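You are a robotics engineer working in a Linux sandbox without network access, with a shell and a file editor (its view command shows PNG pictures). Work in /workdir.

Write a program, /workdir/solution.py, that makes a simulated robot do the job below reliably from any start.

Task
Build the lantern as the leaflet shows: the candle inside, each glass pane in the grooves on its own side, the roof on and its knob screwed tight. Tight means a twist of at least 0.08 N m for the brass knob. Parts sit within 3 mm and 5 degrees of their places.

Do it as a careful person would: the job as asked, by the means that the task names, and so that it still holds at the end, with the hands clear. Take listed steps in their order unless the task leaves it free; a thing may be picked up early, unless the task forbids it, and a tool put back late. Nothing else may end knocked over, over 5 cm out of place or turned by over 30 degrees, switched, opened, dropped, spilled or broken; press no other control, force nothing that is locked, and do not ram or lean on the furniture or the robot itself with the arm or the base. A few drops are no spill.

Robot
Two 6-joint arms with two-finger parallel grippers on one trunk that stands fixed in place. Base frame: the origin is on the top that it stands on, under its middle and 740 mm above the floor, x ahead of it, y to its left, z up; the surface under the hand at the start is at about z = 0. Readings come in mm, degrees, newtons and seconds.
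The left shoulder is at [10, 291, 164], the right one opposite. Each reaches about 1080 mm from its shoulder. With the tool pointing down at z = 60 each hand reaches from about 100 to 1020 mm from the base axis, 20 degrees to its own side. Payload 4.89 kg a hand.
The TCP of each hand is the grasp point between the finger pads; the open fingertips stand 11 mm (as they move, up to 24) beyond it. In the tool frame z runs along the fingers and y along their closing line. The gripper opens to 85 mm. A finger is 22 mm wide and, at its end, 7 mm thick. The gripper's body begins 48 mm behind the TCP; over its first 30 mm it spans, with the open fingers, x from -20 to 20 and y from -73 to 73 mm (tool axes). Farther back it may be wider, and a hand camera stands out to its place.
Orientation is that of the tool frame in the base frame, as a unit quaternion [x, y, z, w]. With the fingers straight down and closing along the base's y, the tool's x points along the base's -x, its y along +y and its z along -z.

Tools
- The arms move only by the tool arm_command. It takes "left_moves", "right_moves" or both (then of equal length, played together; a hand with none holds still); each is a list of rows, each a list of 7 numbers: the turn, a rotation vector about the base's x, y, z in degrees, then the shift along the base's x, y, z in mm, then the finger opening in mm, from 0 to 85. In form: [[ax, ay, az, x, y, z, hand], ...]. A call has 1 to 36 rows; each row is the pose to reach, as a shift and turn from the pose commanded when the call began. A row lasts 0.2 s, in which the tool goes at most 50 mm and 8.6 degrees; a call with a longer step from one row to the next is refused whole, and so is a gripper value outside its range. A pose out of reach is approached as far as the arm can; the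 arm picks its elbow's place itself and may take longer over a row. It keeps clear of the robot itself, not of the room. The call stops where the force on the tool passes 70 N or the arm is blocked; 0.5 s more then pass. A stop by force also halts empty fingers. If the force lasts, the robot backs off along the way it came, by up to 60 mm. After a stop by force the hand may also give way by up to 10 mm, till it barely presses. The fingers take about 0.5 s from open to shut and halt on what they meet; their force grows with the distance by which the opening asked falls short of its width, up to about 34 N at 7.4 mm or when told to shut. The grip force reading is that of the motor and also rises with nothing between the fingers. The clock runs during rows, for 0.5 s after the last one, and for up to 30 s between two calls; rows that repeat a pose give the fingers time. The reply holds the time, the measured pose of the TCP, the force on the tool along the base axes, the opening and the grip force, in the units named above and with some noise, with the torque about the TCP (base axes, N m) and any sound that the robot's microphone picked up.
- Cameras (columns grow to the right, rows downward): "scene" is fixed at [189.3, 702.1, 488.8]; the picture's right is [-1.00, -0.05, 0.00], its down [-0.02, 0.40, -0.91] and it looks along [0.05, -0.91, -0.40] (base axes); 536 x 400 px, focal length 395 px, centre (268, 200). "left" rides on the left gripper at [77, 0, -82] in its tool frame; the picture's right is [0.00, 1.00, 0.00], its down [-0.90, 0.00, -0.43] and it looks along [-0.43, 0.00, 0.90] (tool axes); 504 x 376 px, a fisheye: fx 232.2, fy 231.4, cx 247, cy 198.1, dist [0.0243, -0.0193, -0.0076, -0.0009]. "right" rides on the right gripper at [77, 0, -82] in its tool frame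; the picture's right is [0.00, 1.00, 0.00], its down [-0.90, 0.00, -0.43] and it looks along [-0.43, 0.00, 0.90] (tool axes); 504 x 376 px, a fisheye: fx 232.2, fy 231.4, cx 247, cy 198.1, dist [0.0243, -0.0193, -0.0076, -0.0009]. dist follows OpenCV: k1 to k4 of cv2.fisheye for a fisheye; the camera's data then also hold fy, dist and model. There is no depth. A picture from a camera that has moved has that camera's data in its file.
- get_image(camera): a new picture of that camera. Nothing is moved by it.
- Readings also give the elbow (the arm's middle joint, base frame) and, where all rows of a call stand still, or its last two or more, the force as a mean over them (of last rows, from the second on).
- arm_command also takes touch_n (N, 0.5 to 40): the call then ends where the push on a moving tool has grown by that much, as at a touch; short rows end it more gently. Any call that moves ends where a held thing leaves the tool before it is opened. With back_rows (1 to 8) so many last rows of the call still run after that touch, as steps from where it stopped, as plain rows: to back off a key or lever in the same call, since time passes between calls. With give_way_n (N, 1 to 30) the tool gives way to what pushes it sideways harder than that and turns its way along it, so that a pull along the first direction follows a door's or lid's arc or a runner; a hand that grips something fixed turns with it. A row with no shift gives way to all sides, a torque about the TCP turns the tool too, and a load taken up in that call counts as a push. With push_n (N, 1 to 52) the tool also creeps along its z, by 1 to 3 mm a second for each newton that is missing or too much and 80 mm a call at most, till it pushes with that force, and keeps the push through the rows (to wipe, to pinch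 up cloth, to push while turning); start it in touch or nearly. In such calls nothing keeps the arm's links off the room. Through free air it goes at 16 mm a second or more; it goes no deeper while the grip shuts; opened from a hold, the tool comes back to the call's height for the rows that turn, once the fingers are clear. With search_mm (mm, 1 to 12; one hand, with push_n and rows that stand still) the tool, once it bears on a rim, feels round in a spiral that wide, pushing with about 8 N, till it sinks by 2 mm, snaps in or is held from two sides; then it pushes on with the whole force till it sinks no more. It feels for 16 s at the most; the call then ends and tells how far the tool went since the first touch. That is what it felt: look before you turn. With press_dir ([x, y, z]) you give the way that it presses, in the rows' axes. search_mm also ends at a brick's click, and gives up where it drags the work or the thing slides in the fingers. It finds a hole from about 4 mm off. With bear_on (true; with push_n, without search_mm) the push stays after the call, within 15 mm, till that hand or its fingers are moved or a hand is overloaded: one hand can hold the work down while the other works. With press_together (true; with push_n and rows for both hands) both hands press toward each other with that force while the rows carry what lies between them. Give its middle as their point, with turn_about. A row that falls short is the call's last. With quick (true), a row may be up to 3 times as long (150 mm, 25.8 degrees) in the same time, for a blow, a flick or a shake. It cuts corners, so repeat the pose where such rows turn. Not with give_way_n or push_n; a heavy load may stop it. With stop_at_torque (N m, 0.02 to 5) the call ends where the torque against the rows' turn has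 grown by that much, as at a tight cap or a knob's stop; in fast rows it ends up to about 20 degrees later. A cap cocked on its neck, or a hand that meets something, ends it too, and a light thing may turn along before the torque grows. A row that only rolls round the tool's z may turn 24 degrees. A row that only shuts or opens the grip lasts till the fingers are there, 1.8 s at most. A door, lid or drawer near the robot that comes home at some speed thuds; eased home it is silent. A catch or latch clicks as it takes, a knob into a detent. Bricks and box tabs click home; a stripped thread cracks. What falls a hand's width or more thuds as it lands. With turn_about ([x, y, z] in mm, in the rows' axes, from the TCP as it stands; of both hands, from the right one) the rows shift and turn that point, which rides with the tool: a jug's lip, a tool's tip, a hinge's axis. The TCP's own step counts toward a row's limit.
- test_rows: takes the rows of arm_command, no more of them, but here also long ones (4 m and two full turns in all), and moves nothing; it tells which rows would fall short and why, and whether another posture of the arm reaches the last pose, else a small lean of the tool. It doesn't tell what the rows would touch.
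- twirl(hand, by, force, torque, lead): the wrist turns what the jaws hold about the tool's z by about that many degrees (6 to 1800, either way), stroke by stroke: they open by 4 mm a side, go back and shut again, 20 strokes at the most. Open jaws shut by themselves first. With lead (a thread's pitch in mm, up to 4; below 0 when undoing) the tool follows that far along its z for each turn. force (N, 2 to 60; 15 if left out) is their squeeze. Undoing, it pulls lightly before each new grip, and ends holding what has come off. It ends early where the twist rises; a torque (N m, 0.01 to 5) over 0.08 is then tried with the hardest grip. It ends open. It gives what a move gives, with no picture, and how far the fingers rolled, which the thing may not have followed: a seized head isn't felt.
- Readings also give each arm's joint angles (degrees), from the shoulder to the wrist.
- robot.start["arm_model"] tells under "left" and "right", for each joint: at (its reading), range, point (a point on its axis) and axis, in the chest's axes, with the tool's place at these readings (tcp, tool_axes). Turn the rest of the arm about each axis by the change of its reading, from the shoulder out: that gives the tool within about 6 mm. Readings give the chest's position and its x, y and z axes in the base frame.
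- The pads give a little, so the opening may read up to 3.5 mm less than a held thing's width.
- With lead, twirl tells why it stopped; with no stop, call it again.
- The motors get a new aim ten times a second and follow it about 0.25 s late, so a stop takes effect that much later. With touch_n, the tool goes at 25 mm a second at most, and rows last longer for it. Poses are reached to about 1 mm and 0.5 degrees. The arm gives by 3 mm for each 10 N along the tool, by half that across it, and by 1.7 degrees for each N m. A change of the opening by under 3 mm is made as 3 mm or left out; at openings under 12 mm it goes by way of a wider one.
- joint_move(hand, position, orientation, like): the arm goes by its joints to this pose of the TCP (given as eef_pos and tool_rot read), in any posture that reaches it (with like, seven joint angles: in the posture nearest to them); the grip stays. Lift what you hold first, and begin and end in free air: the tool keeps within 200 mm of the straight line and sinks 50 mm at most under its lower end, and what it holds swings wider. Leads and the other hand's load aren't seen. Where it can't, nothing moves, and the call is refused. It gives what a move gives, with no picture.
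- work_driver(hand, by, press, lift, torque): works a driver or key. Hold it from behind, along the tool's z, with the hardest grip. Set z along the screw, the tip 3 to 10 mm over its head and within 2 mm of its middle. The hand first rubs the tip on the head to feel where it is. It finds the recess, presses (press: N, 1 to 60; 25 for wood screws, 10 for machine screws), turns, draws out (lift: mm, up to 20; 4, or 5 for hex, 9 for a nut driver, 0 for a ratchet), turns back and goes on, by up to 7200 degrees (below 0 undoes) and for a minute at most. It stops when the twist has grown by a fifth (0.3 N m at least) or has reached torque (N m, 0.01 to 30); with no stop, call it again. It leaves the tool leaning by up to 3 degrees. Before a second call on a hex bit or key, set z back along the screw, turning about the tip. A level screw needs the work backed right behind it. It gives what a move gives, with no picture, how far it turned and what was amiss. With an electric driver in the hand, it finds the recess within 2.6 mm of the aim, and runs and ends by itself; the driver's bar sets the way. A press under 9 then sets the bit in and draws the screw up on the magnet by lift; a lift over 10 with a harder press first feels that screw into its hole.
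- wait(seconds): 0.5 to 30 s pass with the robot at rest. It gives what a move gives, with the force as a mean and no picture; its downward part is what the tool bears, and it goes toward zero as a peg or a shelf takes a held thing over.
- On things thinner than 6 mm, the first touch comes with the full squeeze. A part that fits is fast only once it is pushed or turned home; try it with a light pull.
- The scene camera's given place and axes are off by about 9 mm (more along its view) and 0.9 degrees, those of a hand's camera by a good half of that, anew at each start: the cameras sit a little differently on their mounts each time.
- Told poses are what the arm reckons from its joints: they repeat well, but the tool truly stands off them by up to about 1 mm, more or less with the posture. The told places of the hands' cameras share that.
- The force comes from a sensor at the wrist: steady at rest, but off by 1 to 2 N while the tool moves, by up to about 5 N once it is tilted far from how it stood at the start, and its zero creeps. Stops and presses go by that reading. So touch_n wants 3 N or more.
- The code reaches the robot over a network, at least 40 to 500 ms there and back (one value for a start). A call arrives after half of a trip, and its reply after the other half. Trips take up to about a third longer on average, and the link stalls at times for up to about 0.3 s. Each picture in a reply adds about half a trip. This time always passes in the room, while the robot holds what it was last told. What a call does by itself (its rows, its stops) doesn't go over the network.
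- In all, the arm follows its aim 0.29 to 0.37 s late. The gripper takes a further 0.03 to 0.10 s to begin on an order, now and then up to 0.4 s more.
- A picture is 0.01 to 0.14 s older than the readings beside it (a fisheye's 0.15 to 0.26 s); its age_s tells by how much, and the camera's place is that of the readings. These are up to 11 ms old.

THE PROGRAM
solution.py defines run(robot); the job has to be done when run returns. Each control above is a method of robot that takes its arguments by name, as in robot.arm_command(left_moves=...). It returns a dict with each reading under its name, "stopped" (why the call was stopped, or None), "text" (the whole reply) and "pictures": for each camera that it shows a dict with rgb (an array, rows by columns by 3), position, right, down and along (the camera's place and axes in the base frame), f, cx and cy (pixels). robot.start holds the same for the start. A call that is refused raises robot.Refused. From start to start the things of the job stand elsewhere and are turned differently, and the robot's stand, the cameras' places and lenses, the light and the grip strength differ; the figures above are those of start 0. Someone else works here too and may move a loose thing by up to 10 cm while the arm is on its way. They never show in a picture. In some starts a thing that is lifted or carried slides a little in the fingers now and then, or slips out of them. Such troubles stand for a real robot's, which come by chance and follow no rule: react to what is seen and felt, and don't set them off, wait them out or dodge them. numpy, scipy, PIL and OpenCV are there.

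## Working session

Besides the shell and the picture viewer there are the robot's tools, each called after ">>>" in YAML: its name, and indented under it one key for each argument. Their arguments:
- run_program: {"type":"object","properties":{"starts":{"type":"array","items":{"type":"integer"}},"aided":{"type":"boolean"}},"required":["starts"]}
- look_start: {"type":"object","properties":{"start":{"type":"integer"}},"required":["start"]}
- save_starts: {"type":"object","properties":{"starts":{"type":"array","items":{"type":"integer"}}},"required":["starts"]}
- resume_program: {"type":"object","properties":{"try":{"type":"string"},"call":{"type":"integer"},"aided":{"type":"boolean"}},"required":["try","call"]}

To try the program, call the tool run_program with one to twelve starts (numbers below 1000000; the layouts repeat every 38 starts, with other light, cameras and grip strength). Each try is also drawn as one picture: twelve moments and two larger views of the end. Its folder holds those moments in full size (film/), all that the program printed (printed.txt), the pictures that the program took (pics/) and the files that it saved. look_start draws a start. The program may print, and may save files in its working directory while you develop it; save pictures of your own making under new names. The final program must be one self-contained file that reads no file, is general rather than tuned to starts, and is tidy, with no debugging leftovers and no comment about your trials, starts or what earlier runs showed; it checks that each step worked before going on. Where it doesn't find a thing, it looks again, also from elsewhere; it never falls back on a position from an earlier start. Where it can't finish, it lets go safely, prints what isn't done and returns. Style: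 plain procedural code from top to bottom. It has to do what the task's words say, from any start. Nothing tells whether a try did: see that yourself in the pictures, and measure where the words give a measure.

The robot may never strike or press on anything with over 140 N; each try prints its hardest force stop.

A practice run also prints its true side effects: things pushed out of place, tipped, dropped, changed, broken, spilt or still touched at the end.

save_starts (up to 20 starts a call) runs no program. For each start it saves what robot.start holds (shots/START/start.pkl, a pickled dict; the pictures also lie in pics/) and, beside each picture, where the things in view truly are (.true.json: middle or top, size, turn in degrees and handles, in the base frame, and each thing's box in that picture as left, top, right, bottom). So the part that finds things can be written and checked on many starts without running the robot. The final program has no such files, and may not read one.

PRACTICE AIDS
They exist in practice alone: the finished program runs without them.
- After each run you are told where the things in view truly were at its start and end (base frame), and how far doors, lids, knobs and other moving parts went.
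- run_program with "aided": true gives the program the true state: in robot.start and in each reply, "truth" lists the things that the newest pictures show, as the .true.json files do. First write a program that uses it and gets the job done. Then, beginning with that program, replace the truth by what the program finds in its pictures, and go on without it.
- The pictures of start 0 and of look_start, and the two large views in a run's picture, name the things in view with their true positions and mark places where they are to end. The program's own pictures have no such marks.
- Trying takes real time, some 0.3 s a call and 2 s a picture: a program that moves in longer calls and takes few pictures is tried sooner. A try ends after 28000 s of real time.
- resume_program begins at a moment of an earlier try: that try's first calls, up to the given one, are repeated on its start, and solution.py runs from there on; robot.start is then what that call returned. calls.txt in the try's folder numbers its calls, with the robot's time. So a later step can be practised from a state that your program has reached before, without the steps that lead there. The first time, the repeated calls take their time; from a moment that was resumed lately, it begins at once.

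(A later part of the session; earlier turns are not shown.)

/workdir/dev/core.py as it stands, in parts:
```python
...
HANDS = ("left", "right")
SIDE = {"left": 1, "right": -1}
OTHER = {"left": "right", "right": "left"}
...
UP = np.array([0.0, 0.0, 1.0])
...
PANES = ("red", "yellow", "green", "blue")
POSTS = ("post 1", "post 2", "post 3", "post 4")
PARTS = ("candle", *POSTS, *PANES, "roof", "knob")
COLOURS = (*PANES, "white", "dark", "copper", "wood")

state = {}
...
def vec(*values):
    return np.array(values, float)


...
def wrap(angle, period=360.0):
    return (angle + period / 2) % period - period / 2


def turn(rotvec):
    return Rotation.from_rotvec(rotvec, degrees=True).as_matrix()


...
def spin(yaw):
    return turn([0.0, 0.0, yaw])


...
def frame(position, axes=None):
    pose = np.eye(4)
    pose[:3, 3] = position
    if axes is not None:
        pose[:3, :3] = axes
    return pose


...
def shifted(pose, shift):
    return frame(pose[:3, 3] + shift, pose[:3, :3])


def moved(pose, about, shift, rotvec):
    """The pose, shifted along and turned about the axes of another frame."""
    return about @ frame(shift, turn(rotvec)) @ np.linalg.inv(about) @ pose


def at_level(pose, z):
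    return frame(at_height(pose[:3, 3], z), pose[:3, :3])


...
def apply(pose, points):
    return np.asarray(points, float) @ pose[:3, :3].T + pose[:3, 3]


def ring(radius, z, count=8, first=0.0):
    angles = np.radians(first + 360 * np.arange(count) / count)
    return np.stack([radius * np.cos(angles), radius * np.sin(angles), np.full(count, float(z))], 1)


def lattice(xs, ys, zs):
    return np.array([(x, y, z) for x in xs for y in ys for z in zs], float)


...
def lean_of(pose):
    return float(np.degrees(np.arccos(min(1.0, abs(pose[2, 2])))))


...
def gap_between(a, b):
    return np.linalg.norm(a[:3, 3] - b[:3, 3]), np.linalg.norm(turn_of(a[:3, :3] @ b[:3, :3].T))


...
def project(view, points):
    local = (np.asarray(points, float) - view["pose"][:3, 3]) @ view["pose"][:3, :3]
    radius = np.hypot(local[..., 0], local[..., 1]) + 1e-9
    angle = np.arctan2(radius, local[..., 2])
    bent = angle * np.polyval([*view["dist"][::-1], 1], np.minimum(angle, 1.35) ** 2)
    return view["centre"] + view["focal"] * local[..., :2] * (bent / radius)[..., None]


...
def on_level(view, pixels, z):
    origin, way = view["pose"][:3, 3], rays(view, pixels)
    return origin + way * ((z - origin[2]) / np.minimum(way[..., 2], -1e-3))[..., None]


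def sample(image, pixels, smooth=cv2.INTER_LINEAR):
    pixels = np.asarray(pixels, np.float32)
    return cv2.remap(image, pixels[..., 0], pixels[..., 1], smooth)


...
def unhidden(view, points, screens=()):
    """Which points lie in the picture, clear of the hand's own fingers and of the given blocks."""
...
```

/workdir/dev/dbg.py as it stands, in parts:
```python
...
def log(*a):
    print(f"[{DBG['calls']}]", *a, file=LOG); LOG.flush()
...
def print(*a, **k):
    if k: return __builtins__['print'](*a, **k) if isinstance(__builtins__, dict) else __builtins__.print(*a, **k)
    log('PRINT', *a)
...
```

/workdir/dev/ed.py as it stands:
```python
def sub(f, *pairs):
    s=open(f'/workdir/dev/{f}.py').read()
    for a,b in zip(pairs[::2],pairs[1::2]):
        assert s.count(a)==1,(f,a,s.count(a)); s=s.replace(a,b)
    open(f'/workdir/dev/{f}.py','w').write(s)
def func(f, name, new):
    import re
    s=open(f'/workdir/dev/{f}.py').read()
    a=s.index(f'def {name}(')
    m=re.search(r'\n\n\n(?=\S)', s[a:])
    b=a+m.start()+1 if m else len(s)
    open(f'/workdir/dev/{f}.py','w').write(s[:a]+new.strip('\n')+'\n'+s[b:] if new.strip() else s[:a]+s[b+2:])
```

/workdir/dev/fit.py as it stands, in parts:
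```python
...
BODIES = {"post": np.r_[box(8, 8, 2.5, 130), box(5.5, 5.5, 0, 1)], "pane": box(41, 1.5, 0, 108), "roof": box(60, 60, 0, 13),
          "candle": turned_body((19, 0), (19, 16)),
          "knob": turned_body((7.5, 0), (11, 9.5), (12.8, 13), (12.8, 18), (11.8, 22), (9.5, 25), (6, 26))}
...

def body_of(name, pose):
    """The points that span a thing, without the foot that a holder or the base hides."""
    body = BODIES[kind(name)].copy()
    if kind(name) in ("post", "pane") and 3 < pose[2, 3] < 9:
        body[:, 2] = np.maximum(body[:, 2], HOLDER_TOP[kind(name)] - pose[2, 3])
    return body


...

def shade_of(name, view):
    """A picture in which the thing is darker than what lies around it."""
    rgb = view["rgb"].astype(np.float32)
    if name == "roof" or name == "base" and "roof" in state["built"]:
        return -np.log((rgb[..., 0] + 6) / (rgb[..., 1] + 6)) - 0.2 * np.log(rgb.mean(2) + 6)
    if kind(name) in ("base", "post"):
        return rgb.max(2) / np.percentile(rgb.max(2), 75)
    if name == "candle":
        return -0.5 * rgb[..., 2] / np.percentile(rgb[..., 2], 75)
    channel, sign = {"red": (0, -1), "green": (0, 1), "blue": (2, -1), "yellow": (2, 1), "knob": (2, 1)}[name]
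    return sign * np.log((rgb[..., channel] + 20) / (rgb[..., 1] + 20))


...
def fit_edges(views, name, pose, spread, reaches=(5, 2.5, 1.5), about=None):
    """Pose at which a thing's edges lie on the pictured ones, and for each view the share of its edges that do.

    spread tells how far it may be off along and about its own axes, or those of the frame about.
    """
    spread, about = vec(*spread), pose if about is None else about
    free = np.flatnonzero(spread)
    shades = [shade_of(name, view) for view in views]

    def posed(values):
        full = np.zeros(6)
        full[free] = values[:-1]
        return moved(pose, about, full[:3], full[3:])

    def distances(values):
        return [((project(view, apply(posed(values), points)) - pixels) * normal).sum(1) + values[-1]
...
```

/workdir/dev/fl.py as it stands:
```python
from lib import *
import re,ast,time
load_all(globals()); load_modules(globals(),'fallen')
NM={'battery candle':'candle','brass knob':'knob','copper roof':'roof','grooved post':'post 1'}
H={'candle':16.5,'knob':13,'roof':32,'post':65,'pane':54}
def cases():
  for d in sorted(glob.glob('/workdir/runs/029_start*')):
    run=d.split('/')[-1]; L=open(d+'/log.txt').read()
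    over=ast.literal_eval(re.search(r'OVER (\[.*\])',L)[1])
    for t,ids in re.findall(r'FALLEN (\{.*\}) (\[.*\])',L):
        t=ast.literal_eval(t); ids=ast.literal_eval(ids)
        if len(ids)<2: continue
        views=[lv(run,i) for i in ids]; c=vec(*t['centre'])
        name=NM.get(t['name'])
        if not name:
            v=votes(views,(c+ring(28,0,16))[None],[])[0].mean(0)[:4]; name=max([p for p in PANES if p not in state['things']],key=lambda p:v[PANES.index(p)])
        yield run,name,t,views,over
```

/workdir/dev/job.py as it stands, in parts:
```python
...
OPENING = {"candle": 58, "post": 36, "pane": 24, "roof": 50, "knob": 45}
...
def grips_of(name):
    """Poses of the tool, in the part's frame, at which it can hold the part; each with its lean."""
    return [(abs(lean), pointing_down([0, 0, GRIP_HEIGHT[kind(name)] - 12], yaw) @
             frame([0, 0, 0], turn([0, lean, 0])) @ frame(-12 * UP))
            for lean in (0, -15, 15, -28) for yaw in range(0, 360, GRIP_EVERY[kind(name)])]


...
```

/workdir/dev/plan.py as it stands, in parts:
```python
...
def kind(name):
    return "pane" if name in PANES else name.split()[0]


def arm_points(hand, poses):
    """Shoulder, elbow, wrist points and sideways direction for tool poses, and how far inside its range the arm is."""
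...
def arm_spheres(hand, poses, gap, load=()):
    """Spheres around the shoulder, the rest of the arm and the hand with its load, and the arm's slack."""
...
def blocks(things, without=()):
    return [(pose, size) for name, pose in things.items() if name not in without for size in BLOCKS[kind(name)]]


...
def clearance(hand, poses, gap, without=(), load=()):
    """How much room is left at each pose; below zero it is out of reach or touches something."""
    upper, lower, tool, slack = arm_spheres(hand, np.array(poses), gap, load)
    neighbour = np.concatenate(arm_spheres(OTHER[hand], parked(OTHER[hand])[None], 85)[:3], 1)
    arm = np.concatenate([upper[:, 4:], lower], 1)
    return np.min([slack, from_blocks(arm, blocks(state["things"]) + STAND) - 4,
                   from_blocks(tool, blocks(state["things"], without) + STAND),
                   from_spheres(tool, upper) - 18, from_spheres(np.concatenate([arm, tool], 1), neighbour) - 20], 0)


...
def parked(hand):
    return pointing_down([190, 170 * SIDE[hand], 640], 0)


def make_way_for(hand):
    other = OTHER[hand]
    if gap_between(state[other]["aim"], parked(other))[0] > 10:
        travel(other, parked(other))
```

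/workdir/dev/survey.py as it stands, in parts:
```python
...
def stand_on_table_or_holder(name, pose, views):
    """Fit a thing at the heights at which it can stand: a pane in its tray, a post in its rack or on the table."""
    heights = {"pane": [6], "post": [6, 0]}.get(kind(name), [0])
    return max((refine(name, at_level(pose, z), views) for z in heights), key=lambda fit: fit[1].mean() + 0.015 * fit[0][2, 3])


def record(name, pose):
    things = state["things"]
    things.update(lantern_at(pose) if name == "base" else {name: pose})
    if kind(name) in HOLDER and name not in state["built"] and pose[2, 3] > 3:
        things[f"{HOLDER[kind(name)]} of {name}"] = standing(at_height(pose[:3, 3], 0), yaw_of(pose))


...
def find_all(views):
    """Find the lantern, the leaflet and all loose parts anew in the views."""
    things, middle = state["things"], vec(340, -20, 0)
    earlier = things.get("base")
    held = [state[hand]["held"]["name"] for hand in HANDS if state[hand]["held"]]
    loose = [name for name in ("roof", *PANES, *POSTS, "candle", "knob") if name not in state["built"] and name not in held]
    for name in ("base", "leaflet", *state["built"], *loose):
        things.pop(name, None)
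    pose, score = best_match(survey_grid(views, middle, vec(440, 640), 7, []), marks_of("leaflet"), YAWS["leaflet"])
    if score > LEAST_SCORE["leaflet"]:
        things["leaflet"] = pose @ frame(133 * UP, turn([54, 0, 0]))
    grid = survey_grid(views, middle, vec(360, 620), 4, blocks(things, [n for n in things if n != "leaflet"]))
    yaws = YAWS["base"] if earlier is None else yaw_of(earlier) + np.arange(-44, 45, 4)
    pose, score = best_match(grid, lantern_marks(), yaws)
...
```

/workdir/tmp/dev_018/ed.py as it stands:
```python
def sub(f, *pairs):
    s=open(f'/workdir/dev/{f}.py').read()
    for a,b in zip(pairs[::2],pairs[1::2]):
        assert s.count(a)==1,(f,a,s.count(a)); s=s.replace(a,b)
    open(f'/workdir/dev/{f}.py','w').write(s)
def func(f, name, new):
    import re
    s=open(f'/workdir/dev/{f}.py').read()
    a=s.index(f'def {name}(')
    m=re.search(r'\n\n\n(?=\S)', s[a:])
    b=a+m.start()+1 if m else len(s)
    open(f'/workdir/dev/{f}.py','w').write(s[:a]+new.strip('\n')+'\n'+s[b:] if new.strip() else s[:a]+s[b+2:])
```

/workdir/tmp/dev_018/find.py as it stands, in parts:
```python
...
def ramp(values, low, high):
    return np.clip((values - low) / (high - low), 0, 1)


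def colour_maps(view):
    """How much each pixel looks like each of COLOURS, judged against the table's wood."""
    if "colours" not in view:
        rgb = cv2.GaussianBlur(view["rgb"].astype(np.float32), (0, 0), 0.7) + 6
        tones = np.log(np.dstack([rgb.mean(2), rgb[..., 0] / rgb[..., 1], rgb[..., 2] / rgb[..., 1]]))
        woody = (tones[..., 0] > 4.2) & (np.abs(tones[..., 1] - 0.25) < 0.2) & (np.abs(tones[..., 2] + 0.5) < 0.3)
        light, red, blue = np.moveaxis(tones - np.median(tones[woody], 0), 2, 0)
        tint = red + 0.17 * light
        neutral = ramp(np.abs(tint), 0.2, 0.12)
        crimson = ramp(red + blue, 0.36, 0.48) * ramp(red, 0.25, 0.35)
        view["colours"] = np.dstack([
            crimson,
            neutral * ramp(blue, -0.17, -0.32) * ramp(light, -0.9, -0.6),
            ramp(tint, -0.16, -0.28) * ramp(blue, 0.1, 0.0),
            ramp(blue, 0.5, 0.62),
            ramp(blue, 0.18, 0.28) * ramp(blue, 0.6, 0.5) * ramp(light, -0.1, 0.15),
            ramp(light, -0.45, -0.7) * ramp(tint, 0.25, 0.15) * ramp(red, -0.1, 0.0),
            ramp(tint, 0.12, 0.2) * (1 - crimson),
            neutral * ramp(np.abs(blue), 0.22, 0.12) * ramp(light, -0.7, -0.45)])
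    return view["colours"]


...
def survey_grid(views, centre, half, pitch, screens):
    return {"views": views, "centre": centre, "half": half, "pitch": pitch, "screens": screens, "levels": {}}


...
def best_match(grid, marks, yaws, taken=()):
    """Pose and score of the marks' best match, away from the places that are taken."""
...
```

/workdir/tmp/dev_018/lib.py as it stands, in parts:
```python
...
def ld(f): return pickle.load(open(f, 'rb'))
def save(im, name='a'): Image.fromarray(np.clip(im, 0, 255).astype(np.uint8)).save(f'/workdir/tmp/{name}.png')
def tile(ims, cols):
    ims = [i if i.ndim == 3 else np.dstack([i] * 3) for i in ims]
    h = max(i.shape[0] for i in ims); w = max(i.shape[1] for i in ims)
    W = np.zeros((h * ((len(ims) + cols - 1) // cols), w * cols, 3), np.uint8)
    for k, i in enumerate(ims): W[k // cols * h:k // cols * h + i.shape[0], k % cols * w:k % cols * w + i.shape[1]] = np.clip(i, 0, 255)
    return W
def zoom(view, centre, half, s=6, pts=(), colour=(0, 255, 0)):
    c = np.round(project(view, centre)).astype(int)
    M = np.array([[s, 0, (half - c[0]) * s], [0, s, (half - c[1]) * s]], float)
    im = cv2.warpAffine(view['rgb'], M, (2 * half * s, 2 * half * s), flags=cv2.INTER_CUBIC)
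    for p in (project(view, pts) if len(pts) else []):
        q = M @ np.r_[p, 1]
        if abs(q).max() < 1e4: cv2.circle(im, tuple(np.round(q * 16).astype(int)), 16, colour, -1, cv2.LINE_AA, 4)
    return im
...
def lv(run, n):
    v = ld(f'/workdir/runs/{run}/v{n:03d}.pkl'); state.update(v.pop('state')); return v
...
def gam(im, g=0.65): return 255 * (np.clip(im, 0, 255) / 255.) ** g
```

View /workdir/tmp/a.png

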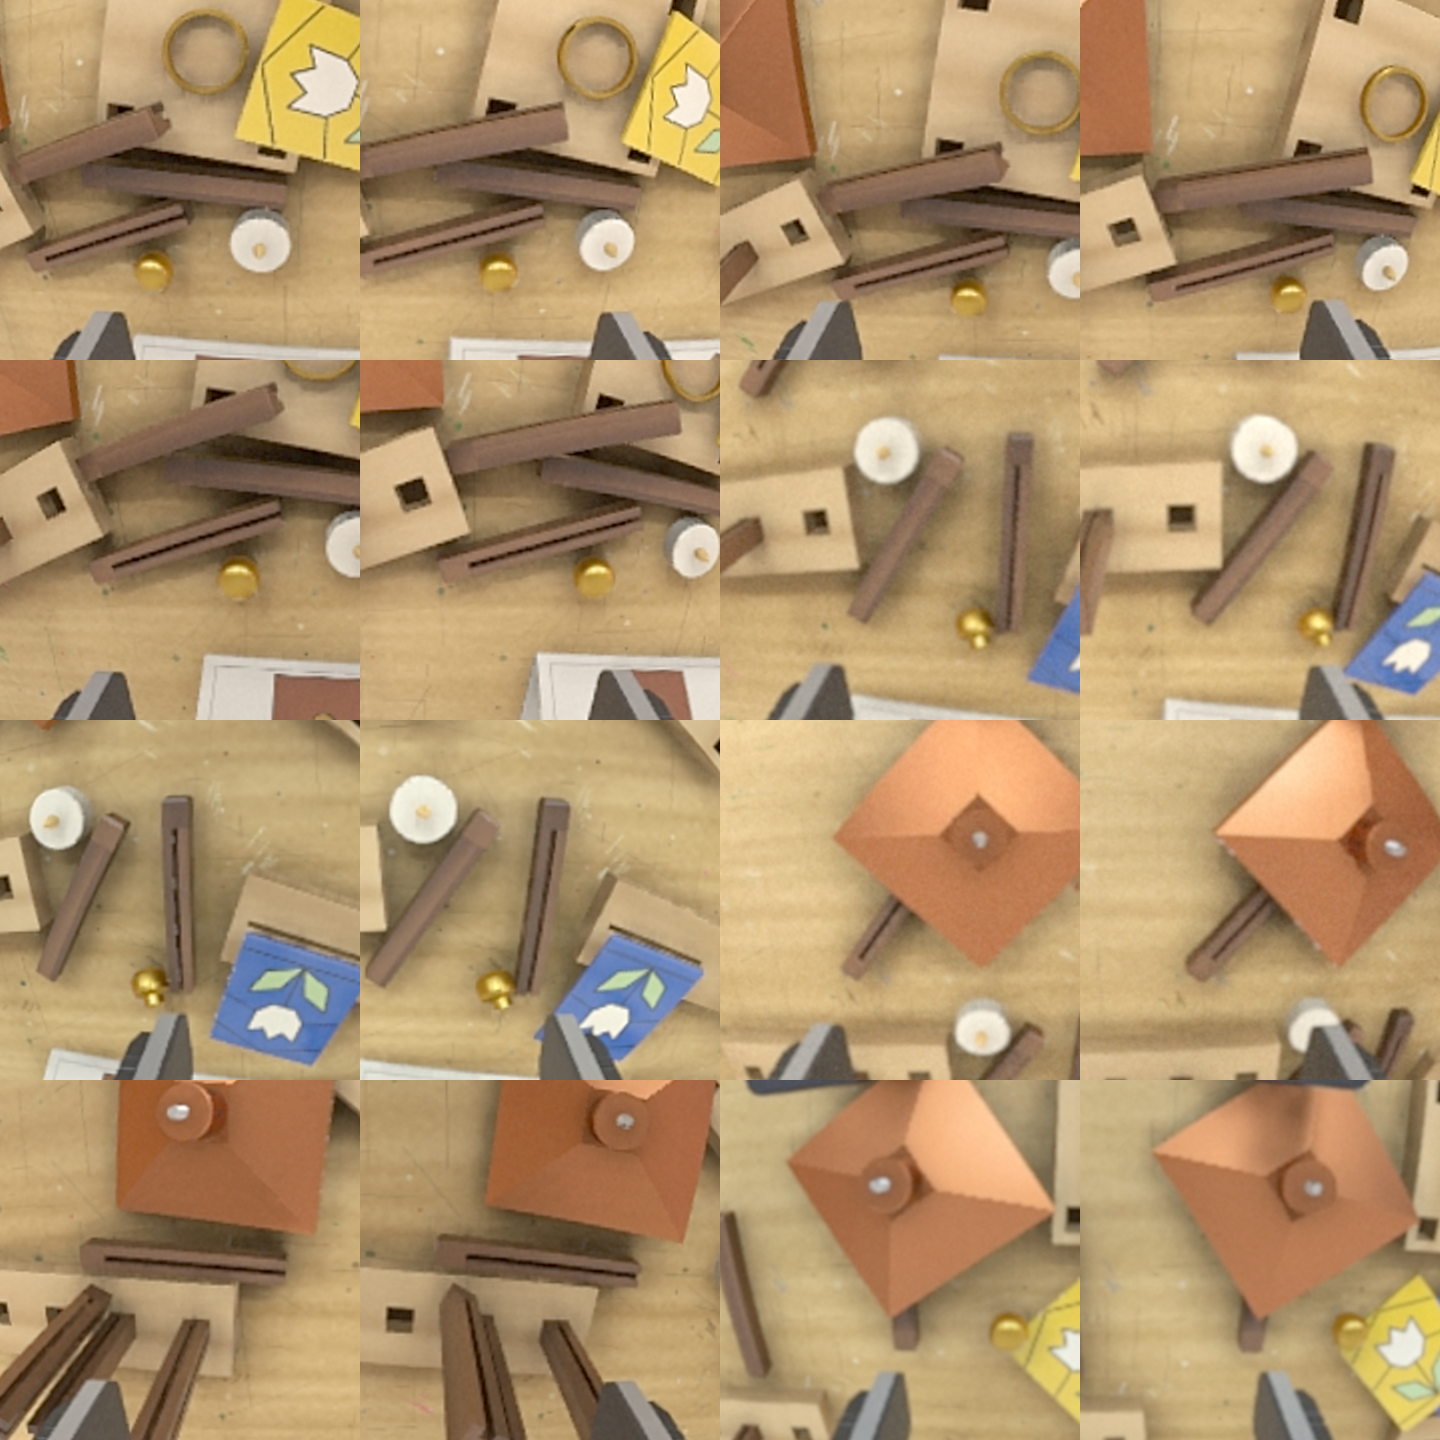

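```bash
cd /workdir; cat > dev/t.py <<'E'
from fl import *
ims=[];k=0
def tones(view):
    rgb = cv2.GaussianBlur(view["rgb"].astype(np.float32), (0, 0), 0.7) + 6
    tones = np.log(np.dstack([rgb.mean(2), rgb[..., 0] / rgb[..., 1], rgb[..., 2] / rgb[..., 1]]))
    woody = (tones[..., 0] > 4.2) & (np.abs(tones[..., 1] - 0.25) < 0.2) & (np.abs(tones[..., 2] + 0.5) < 0.3)
    return np.moveaxis(tones - np.median(tones[woody], 0), 2, 0)
for run,name,t,views,over in cases():
    if kind(name)!='post': continue
    c=vec(*t['centre']); k+=1
    if k-1 in (0,4,6,9,10,13):
        v=views[0]; l,r,b=tones(v); cm=colour_maps(v)[...,COLOURS.index('dark')]
        new=ramp(r+b+0.3*l,-0.1,0.05)*ramp(l,-0.3,-0.55)*ramp(r+0.17*l,0.25,0.15)*ramp(r,-0.1,0)
        for im in (gam(v['rgb']),255*cm,128+400*(r+b),128+200*l,255*new):
            ims.append(zoom({**v,'rgb':np.clip(im,0,255).astype(np.uint8)},c,110,1.2) if 0 else cv2.resize(zoom({**v,'rgb':np.clip(im,0,255).astype(np.uint8)},c,110,1),(250,250)))
save(tile(ims,5))
E
cd dev; python t.py
```

```text
(no output)
```

View /workdir/tmp/a.png

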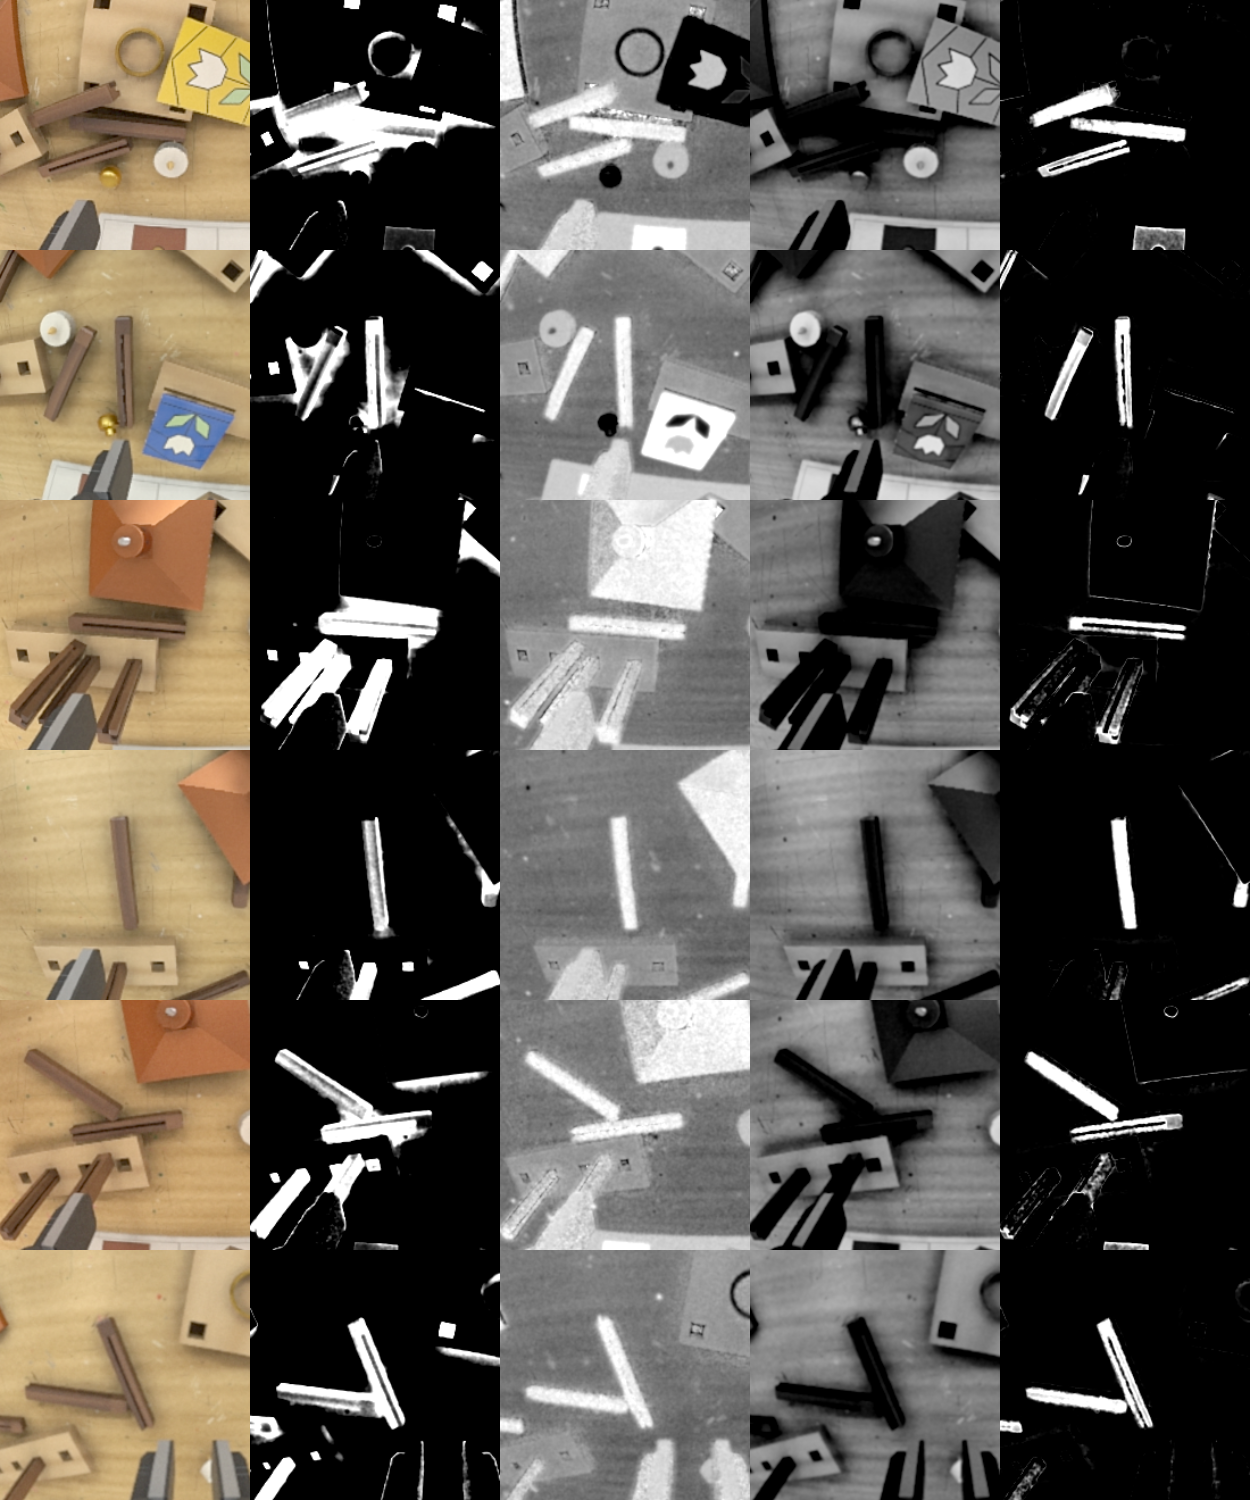

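```bash
cd /workdir
cd dev; python - <<'E'
from ed import *
sub('core','"dark", "copper", "wood")','"dark", "walnut", "copper", "wood")')
sub('find','''            ramp(tint, 0.12, 0.2) * (1 - crimson),''','''            ramp(red + blue, 0.16, 0.3) * ramp(light, -0.2, -0.45) * ramp(tint, 0.2, 0.1) * ramp(red, -0.08, 0.0),
            ramp(tint, 0.12, 0.2) * (1 - crimson),''')
sub('fit','''def shade_of(name, view):
    """A picture in which the thing is darker than what lies around it."""
    rgb = view["rgb"].astype(np.float32)
''','''def shade_of(name, pose, view):
    """A picture in which the thing is darker than what lies around it."""
    rgb = view["rgb"].astype(np.float32)
    if kind(name) == "post" and lean_of(pose) > 30:
        return np.log(rgb + 6) @ np.float32([-1, 2, -1])
''','shade_of(name, view) for view','shade_of(name, pose, view) for view')
sub('survey','"post": [6, 0]}','"post": [6, 0, 22]}','key=lambda fit: fit[1].mean() + 0.015 * fit[0][2, 3])','key=lambda fit: fit[1].mean() + 0.09 * in_holder(fit[0]))',
 'and pose[2, 3] > 3:','and in_holder(pose):','("roof", *PANES, *POSTS, "candle", "knob")','("roof", *PANES, *POSTS[::-1], "candle", "knob")')
sub('fit','''def body_of(name, pose):''','''def in_holder(pose):
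    return 3 < pose[2, 3] < 9 and lean_of(pose) < 10


def body_of(name, pose):''','and 3 < pose[2, 3] < 9:\n        body','and in_holder(pose):\n        body')
E
cat > fallen.py <<'E'

# ---------------------------------------------------------------- finding a part that has fallen

COLOUR_OF = {"candle": "white", "post": "walnut", "roof": "copper", "knob": "yellow"}
WAIST = {"candle": 8, "post": 65, "pane": 54, "roof": 41, "knob": 15.5}
PIECES = {"post": [BODIES["post"]], "pane": [BODIES["pane"]], "candle": [BODIES["candle"][::3]],
          "roof": [np.r_[BODIES["roof"], ring(14, 30)], np.r_[ring(14, 30), ring(14, 52)]],
          "knob": [np.r_[ring(7, 0), ring(7, 10)], BODIES["knob"][36::3]]}


def spot_fallen(name, views):
    """Where the part's colour shows on the table, roughly; for a post also the way in which it lies."""
    colour, yaws = COLOUR_OF.get(kind(name), name), [0]
    if kind(name) == "post":
        inner, outer = lattice([-54, -27, 0, 27, 54], [0], [14]), lattice([-40, 0, 40], [-26, 26], [14])
        yaws = range(0, 180, 6)
    else:
        radius = {"pane": 34, "roof": 45, "candle": 10, "knob": 6}[kind(name)]
        inner, outer = ring(radius, 14), ring(2 * radius + 12, 14)
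    grid = survey_grid(views, vec(340, -20, 0), vec(380, 640), 4, blocks(state["things"], [name]))
    pose, score = best_match(grid, [(colour, 1, inner), (colour, -0.7, outer)], yaws)
    state["score"] = score
    return at_level(pose, 14)


def paint(canvas, view, name, pose, value):
    """Fill the part's silhouette."""
    for piece in PIECES[kind(name)]:
        pixels = np.round(8 * project(view, apply(pose, piece))).astype(np.int32)
        cv2.fillConvexPoly(canvas, cv2.convexHull(pixels), value, shift=3)
    return canvas


def gain_map(name, view):
    """For each pixel, what speaks for or against the part being there; nothing does where other parts are."""
    likeness = colour_maps(view)[..., COLOURS.index(COLOUR_OF.get(kind(name), name))]
    pixels = np.dstack(np.indices(likeness.shape)[::-1])
    gain = ((likeness - 0.4) * unhidden(view, on_level(view, pixels, 10))).astype(np.float32)
    for other, pose in state["things"].items():
        if other in PARTS and other != name:
            paint(gain, view, other, pose, 0)
    return gain


def search_pose(name, views, spot):
    """The pose near the spot in which the part covers most of its colour, by drawing ever closer guesses."""
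    random, waist = np.random.default_rng(0), frame(UP * WAIST[kind(name)])
    gains = [gain_map(name, view) for view in views]

    def rated(pose):
        pose = shifted(pose, -UP * min(0, apply(pose, np.concatenate(PIECES[kind(name)]))[:, 2].min()))
        masks = [paint(np.zeros(gain.shape, np.uint8), view, name, pose, 1) for view, gain in zip(views, gains)]
        return sum(cv2.mean(gain, mask)[0] * cv2.countNonZero(mask) for gain, mask in zip(gains, masks)), pose

    turns = [*Rotation.random(300, random).as_matrix(),
             *(turn(random.normal(0, 8, 3)) @ turn([0, 90, 0]) @ spin(90) for _ in range(100))]
    guesses = [rated(spot @ frame(random.normal(0, 6, 3), axes) @ np.linalg.inv(waist)) for axes in turns]
    for size in np.geomspace(1, 0.05, 14):
        guesses = sorted(guesses, key=lambda guess: -guess[0])[:12]
        guesses += [rated(moved(pose, pose @ waist, random.normal(0, 10 * size, 3), random.normal(0, 25 * size, 3)))
                    for _, pose in guesses for _ in range(14)]
    return max(guesses, key=lambda guess: guess[0])[1]
E
cat > t.py <<'E'
from fl import *
import itertools
for run,group in itertools.groupby(list(cases()),key=lambda c:c[0]):
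    group=list(group); ov=[lv(run,i) for i in group[0][4]]
    for n in list(state['things']):
        if n in PARTS: state['things'].pop(n)
    find_all(ov)
    print(run,'standing',{n:np.round(p[:3,3]).tolist() for n,p in state['things'].items() if n in PARTS and kind(n)!='pane'},[n for n in PANES if n in state['things']])
    for name in dict.fromkeys(c[1] for c in group):
        t0=time.time(); 
        keep=dict(state['things'])
        s=spot_fallen(name if kind(name)!='post' else 'post 1',ov)
        T=[c[2] for c in group if c[1]==name]; t=min(T,key=lambda t:np.linalg.norm(s[:2,3]-t['centre'][:2]))
        print('   ',name,f"score {state['score']:.2f}",np.round(s[:3,3]-t['centre']),t['tilt'],f'{time.time()-t0:.1f}s')
E
python t.py
```

```text
029_start10 standing {'roof': [246.0, -206.0, 0.0], 'post 4': [367.0, -204.0, 6.0], 'candle': [383.0, 27.0, 0.0], 'knob': [402.0, -45.0, 0.0]} ['red', 'green']
    post 1 score 0.84 [ -6. -31.   6.] 90 3.0s
    candle score 0.88 [ 1.  0. -3.] 0 0.9s
    yellow score 0.73 [-3. 13. -4.] 74 1.0s
    blue score 0.78 [-17.  -1.  12.] 90 1.1s
    roof score 0.95 [  7.  10. -18.] 0 0.8s
    knob score 0.93 [5. 1. 1.] 0 1.0s
029_start11 standing {'roof': [146.0, -15.0, 0.0], 'post 4': [330.0, -110.0, 6.0], 'post 3': [87.0, -1.0, 0.0], 'candle': [287.0, -15.0, 0.0], 'knob': [404.0, 33.0, 0.0]} ['red', 'yellow']
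    post 1 score 0.86 [-1.  0.  6.] 90 3.5s
    candle score 0.91 [ 1. -1. -3.] 0 1.1s
    green score 0.85 [-17.  -4.   1.] 102 1.1s
    blue score 0.78 [  8. -12.  -1.] 105 1.2s
    roof score 0.93 [  0. -17. -26.] 8 1.0s
    knob score 0.89 [-1. -6. -1.] 127 1.2s
029_start16 standing {'roof': [259.0, -180.0, 0.0], 'post 4': [383.0, -247.0, 6.0], 'post 3': [387.0, -199.0, 6.0], 'post 2': [365.0, -261.0, 6.0], 'candle': [345.0, -58.0, 0.0], 'knob': [410.0, -31.0, 0.0]} ['red', 'yellow', 'green']
    post 1 score 0.62 [-1.  5.  6.] 90 4.2s
    candle score 0.90 [ 2. -3. -3.] 0 1.3s
    blue score 0.79 [-15.   7.  12.] 90 1.4s
    roof score 0.95 [ -5.   9. -29.] 11 1.2s
    knob score 0.92 [ 0. -2.  1.] 90 1.4s
029_start19 standing {'roof': [131.0, 26.0, 0.0], 'post 4': [327.0, -134.0, 6.0], 'candle': [432.0, -41.0, 0.0], 'knob': [212.0, 136.0, 0.0]} ['red', 'green']
    post 1 score 0.87 [2. 1. 6.] 90 3.7s
    candle score 0.93 [-184.  173.   -3.] 0 1.1s
    yellow score 0.87 [ -9. -19.   1.] 101 1.2s
    roof score 0.93 [ 15.   6. -29.] 11 0.9s
    knob score 0.77 [ 34. 111.   1.] 0 1.0s
029_start22 standing {'roof': [230.0, -47.0, 0.0], 'post 4': [381.0, -137.0, 22.0], 'post 3': [404.0, -214.0, 6.0], 'candle': [348.0, 28.0, 0.0], 'knob': [548.0, 230.0, 0.0]} ['red', 'yellow', 'green']
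    post 1 score 0.92 [1. 2. 6.] 90 3.3s
    candle score 0.89 [ 4. -1. -3.] 0 1.1s
    red score 0.09 [ 51.  94. -55.] 60 1.2s
    blue score 0.81 [-19.   3.  -8.] 90 1.4s
    roof score 0.94 [  1.   1. -29.] 11 1.1s
    knob score 0.78 [-1.  1.  1.] 180 1.1s
029_start31 standing {'roof': [172.0, -216.0, 0.0], 'post 4': [382.0, -127.0, 6.0], 'candle': [382.0, 111.0, 0.0], 'knob': [347.0, 201.0, 0.0]} ['red', 'yellow', 'green', 'blue']
    post 1 score 0.88 [-3. -2.  6.] 90 3.4s
    candle score 0.94 [4. 9. 1.] 138 1.1s
    yellow score 0.48 [17.  2. -8.] 90 1.0s
    roof score 0.93 [  1. -11. -18.] 0 1.0s
    knob score 0.91 [-1.  0.  1.] 90 1.0s
```

```bash
cd /workdir/dev; cat > t.py <<'E'
from fl import *
rng=np.random.default_rng(1); R=[]; ims=[]
for run,name,t,views,over in cases():
    if kind(name)!='post': continue
    ov=[lv(run,i) for i in over]; c=vec(*t['centre']); t0=time.time()
    grid = survey_grid(ov, c, vec(120, 120), 4, blocks(state["things"]))
    inner, outer = lattice([-54, -27, 0, 27, 54], [0], [14]), lattice([-40, 0, 40], [-26, 26], [14])
    far=[(c+[40*np.cos(a),40*np.sin(a),0],24) for a in np.arange(0,6.28,0.3)]+[(c+[100*np.cos(a),100*np.sin(a),0],70) for a in np.arange(0,6.28,0.3)]
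    s,sc=best_match(grid,[('walnut',1,inner),('walnut',-0.7,outer)],range(0,180,6),far)
    p=search_pose(name,views,at_level(s,14)); t1=time.time()-t0
    w=p@frame(UP*WAIST[kind(name)])
    q,sh=fit_edges(views,name,p,(3,3,3,5,5,10),(4,2.5,1.5),w)
    tl=lambda p:np.degrees(np.arccos(p[2,2]))
    rl=lambda p:wrap(np.degrees(np.arctan2(p[2,0],p[2,1])),90)
    print(run[-2:],name,f'{sc:.2f}','t',t['tilt'],'| sil',np.round(apply(p,UP*H[kind(name)])-c,1),f'{tl(p):.0f} roll {rl(p):.0f}','| edge',np.round(apply(q,UP*H[kind(name)])-c,1),f'{tl(q):.0f} roll {rl(q):.0f}',sh,f'{t1:.1f}s')
    R.append((run,name,t,p,q))
pickle.dump(R,open('/workdir/tmp/fallen.pkl','wb'))
E
python t.py
```

```text
10 post 1 0.83 t 90 | sil [-1.9 -4.9  7.3] 89 roll -16 | edge [-0.1 -2.6  7.5] 91 roll -15 [0.64 0.81 0.73] 1.6s
10 post 1 0.57 t 73 | sil [20.8 33.1 -4. ] 92 roll -32 | edge [22.6 31.  -2.9] 96 roll -29 [0.63 0.56 0.37] 1.4s
10 post 1 0.79 t 90 | sil [1.  0.5 2.2] 90 roll -14 | edge [1.  0.5 2.4] 88 roll -10 [0.74 0.61 0.93] 1.5s
11 post 1 0.86 t 90 | sil [-1.3 -0.7  3. ] 88 roll -1 | edge [ 0.  -0.2  2.8] 87 roll -6 [0.67 0.45 0.59] 1.4s
11 post 1 0.87 t 90 | sil [ 1.2 -0.4  1.1] 89 roll 0 | edge [ 0.3 -0.5  0.8] 87 roll -8 [0.83 0.5  0.61] 1.4s
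11 post 1 0.49 t 90 | sil [  9.6 -10.1  57.2] 166 roll 9 | edge [ 10.4 -10.1  56.9] 164 roll 8 [0.13 0.16 0.32] 1.5s
16 post 1 0.78 t 90 | sil [-0.7 -2.   2.7] 89 roll -15 | edge [ 0.9 -0.3  2.4] 88 roll -15 [0.77 0.75 0.76] 1.5s
19 post 1 0.32 t 90 | sil [34.7 -0.6 57.6] 164 roll 38 | edge [34.6 -1.2 56.6] 166 roll 40 [0.22 0.2  0.32] 1.4s
19 post 1 0.85 t 90 | sil [1.2 0.7 3.2] 91 roll -13 | edge [2.  0.6 0. ] 89 roll -6 [0.88 0.55 0.9 ] 1.4s
19 post 1 0.86 t 90 | sil [ 0.9 -0.5  0.6] 90 roll 2 | edge [ 0.3  0.9 -0.6] 90 roll 9 [0.53 0.88 0.64] 1.5s
22 post 1 0.84 t 90 | sil [ 0.6 -1.7  2.7] 90 roll -17 | edge [ 1.3 -1.1  2.2] 91 roll -10 [0.79 0.72 0.73] 1.5s
22 post 1 0.91 t 90 | sil [ 1.7  2.7 11.6] 82 roll -6 | edge [1.1 1.3 8.8] 82 roll -9 [0.43 0.78 0.63] 1.5s
31 post 1 0.87 t 90 | sil [ 1.1 16.3  6. ] 91 roll -17 | edge [ 2.4 16.6  3.8] 89 roll -13 [0.72 0.77 0.48] 1.7s
31 post 1 0.90 t 90 | sil [1.  1.  0.9] 91 roll 1 | edge [ 0.9  1.6 -0.9] 90 roll 5 [0.3  0.72 0.61] 1.5s
31 post 1 0.82 t 90 | sil [0.5 2.  3.3] 89 roll -18 | edge [1.  1.2 2.5] 88 roll -12 [0.79 0.83 0.74] 1.4s
```

```bash
cd /workdir/dev; cat > t.py <<'E'
from fl import *
R=ld('/workdir/tmp/fallen.pkl'); ims=[];k=-1
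for run,name,t,views,over in cases():
    if kind(name)!='post': continue
    k+=1
    if k in (1,5,7,12): continue
    q=R[k][4]
    for v in views[:3]:
        eye=apply(np.linalg.inv(q),v['pose'][:3,3]); a=np.cross(eye,UP); a/=np.linalg.norm(a)
        P=np.arange(-8,138,0.4)[None,:,None]*UP+np.arange(-16,16,0.4)[:,None,None]*a
        ims.append(np.pad(gam(sample(v['rgb'],project(v,apply(q,P)),cv2.INTER_CUBIC)*1.5,0.8),((2,2),(2,2),(0,0))))
    ims+= [ims[-1]*0]*(3-len(views))
save(tile(ims,3))
E
python t.py
```

```text
(no output)
```

View /workdir/tmp/a.png

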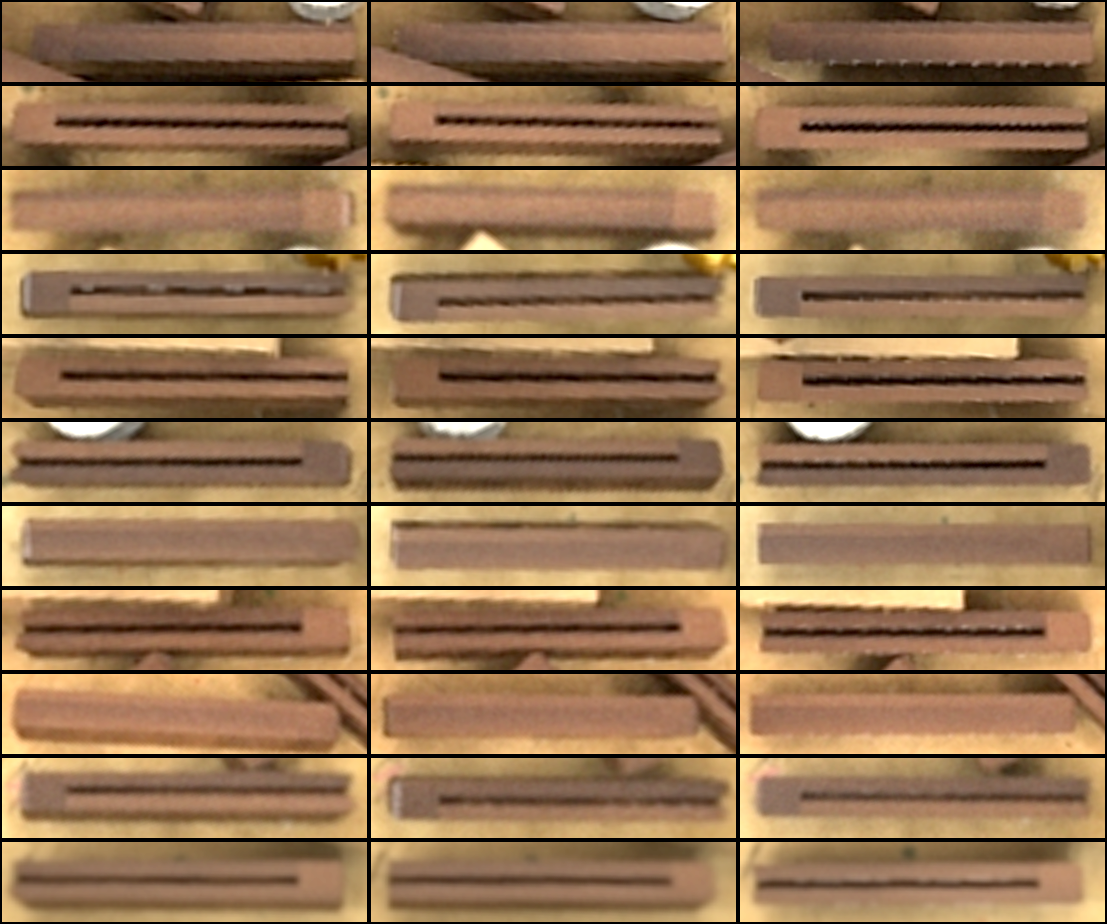

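```bash
cd /workdir/dev; python - <<'E'
from ed import *
sub('plan','''    neighbour = np.concatenate(arm_spheres(OTHER[hand], parked(OTHER[hand])[None], 85)[:3], 1)
''','''    other = state[OTHER[hand]]
    pose, opening, margin = (other["aim"], other["gap"], 0) if other["held"] else (parked(OTHER[hand]), 85, 20)
    neighbour = np.concatenate(arm_spheres(OTHER[hand], pose[None], opening, load_of(OTHER[hand]))[:3], 1)
''','neighbour) - 20]','neighbour) - margin]',
'''    if gap_between(state[other]["aim"], parked(other))[0] > 10:''','''    if not state[other]["held"] and gap_between(state[other]["aim"], parked(other))[0] > 10:''')
E
cat > t.py <<'E'
from fl import *
lv('029_start10',20)
def present(hand,x,y,z,h): return frame([x,y*SIDE[hand],z],spin(-SIDE[hand]*h)@turn([0,90,0]))
import plan_stub if False else None
E
cat > t.py <<'E'
from fl import *
lv('029_start10',20)
for h in HANDS: state[h]['held']=None
def present(hand,x,y,z,h): return frame([x,y*SIDE[hand],z],spin(-SIDE[hand]*h)@turn([0,90,0]))
_lo=load_of
def load_of(h): return ()
for A in ('right',):
  B=OTHER[A]
  for x,y,z in ((330,0,330),(400,0,330),(400,60,330),(400,-60,330),(470,0,380),(400,0,400)):
    for h in (30,45,60,75,90):
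        P=present(A,x,y,z,h); state[A]['held']=None
        ra=clearance(A,[P,P@frame(-80*UP)],85); sl=arm_points(A,P[None])[-1]
        out=[]
        for name,w,zc in (('red',82,54),('post 1',16,55)):
            part=frame(apply(P,[zc,0,12]),np.stack([P[:3,1],np.cross(UP,P[:3,1]),UP],1))
            state[A].update(aim=P,gap=w,held={'name':name})
            G=[part@g for l,g in grips_of(name) if l==0]
            out.append(np.round(np.minimum(clearance(B,G,OPENING[kind(name)]),clearance(B,[shifted(g,110*UP) for g in G],40))))
        print(A,(x,y,z),h,np.round(ra),np.round(sl),*out)
E
python t.py
```

```text
Traceback (most recent call last):
  File "/workdir/dev/t.py", line 18, in <module>
    out.append(np.round(np.minimum(clearance(B,G,OPENING[kind(name)]),clearance(B,[shifted(g,110*UP) for g in G],40))))
                                   ~~~~~~~~~^^^^^^^^^^^^^^^^^^^^^^^^^
  File "<string>", line 94, in clearance
  File "<string>", line 123, in load_of
KeyError: 'grip'
```

```bash
cd /workdir/dev; python - <<'E'
from ed import *
sub('plan','pose[None], opening, load_of(OTHER[hand]))','pose[None], opening)')
E
python t.py
```

```text
right (330, 0, 330) 30 [105.  82.] [125.] [32. 33.] [23. 24. 23. 24.]
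right (330, 0, 330) 45 [91.  9.] [91.] [-13.  33.] [-13.  24.  23.  24.]
right (330, 0, 330) 60 [ 80. -15.] [80.] [ 4. 33.] [ 4. 24. 23. 24.]
right (330, 0, 330) 75 [ 35. -36.] [35.] [33. 33.] [23. 24. 23. 24.]
right (330, 0, 330) 90 [-29. -33.] [-29.] [33. 33.] [23. 24. 23. 24.]
right (400, 0, 330) 30 [72. 89.] [135.] [33. 33.] [23. 24. 23. 24.]
right (400, 0, 330) 45 [73. 40.] [127.] [ 2. 33.] [ 2. 24. 23. 24.]
right (400, 0, 330) 60 [68. 46.] [88.] [-11.  33.] [-11.  24.  23.  24.]
right (400, 0, 330) 75 [ 25. -28.] [25.] [33. 33.] [23. 24. 23. 24.]
right (400, 0, 330) 90 [-35. -39.] [-35.] [33. 33.] [23. 24. 23. 24.]
right (400, 60, 330) 30 [96. 23.] [96.] [32. 33.] [23. 24. 23. 24.]
right (400, 60, 330) 45 [ 75. -21.] [75.] [-13.  33.] [-13.  24.  23.  24.]
right (400, 60, 330) 60 [ 53. -20.] [53.] [ 4. 33.] [ 4. 24. 23. 24.]
right (400, 60, 330) 75 [-14. -43.] [-14.] [33. 33.] [23. 24. 23. 24.]
right (400, 60, 330) 90 [-51. -27.] [-51.] [33. 33.] [23. 24. 23. 24.]
right (400, -60, 330) 30 [56. 96.] [128.] [33. 33.] [23. 24. 23. 24.]
right (400, -60, 330) 45 [54. 98.] [139.] [19. 33.] [19. 24. 23. 24.]
right (400, -60, 330) 60 [48. 90.] [110.] [-25.  33.] [-25.  24.  23.  24.]
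right (400, -60, 330) 75 [44. 17.] [56.] [17. 33.] [17. 24. 23. 24.]
right (400, -60, 330) 90 [ -4. -46.] [-4.] [33. 33.] [23. 24. 23. 24.]
right (470, 0, 380) 30 [ 97. 124.] [139.] [33. 33.] [23. 24. 23. 24.]
right (470, 0, 380) 45 [ 97. 106.] [126.] [14. 33.] [14. 24. 23. 24.]
right (470, 0, 380) 60 [79. 45.] [79.] [-23.  33.] [-23.  24.  23.  24.]
right (470, 0, 380) 75 [ 19. -23.] [19.] [22. 33.] [22. 24. 23. 24.]
right (470, 0, 380) 90 [-39. -42.] [-39.] [33. 33.] [23. 24. 23. 24.]
right (400, 0, 400) 30 [132. 111.] [135.] [33. 33.] [23. 24. 23. 24.]
right (400, 0, 400) 45 [132.  68.] [133.] [ 2. 33.] [ 2. 24. 23. 24.]
right (400, 0, 400) 60 [88. 47.] [88.] [-11.  33.] [-11.  24.  23.  24.]
right (400, 0, 400) 75 [ 25. -28.] [25.] [33. 33.] [23. 24. 23. 24.]
right (400, 0, 400) 90 [-35. -39.] [-35.] [33. 33.] [23. 24. 23. 24.]
```

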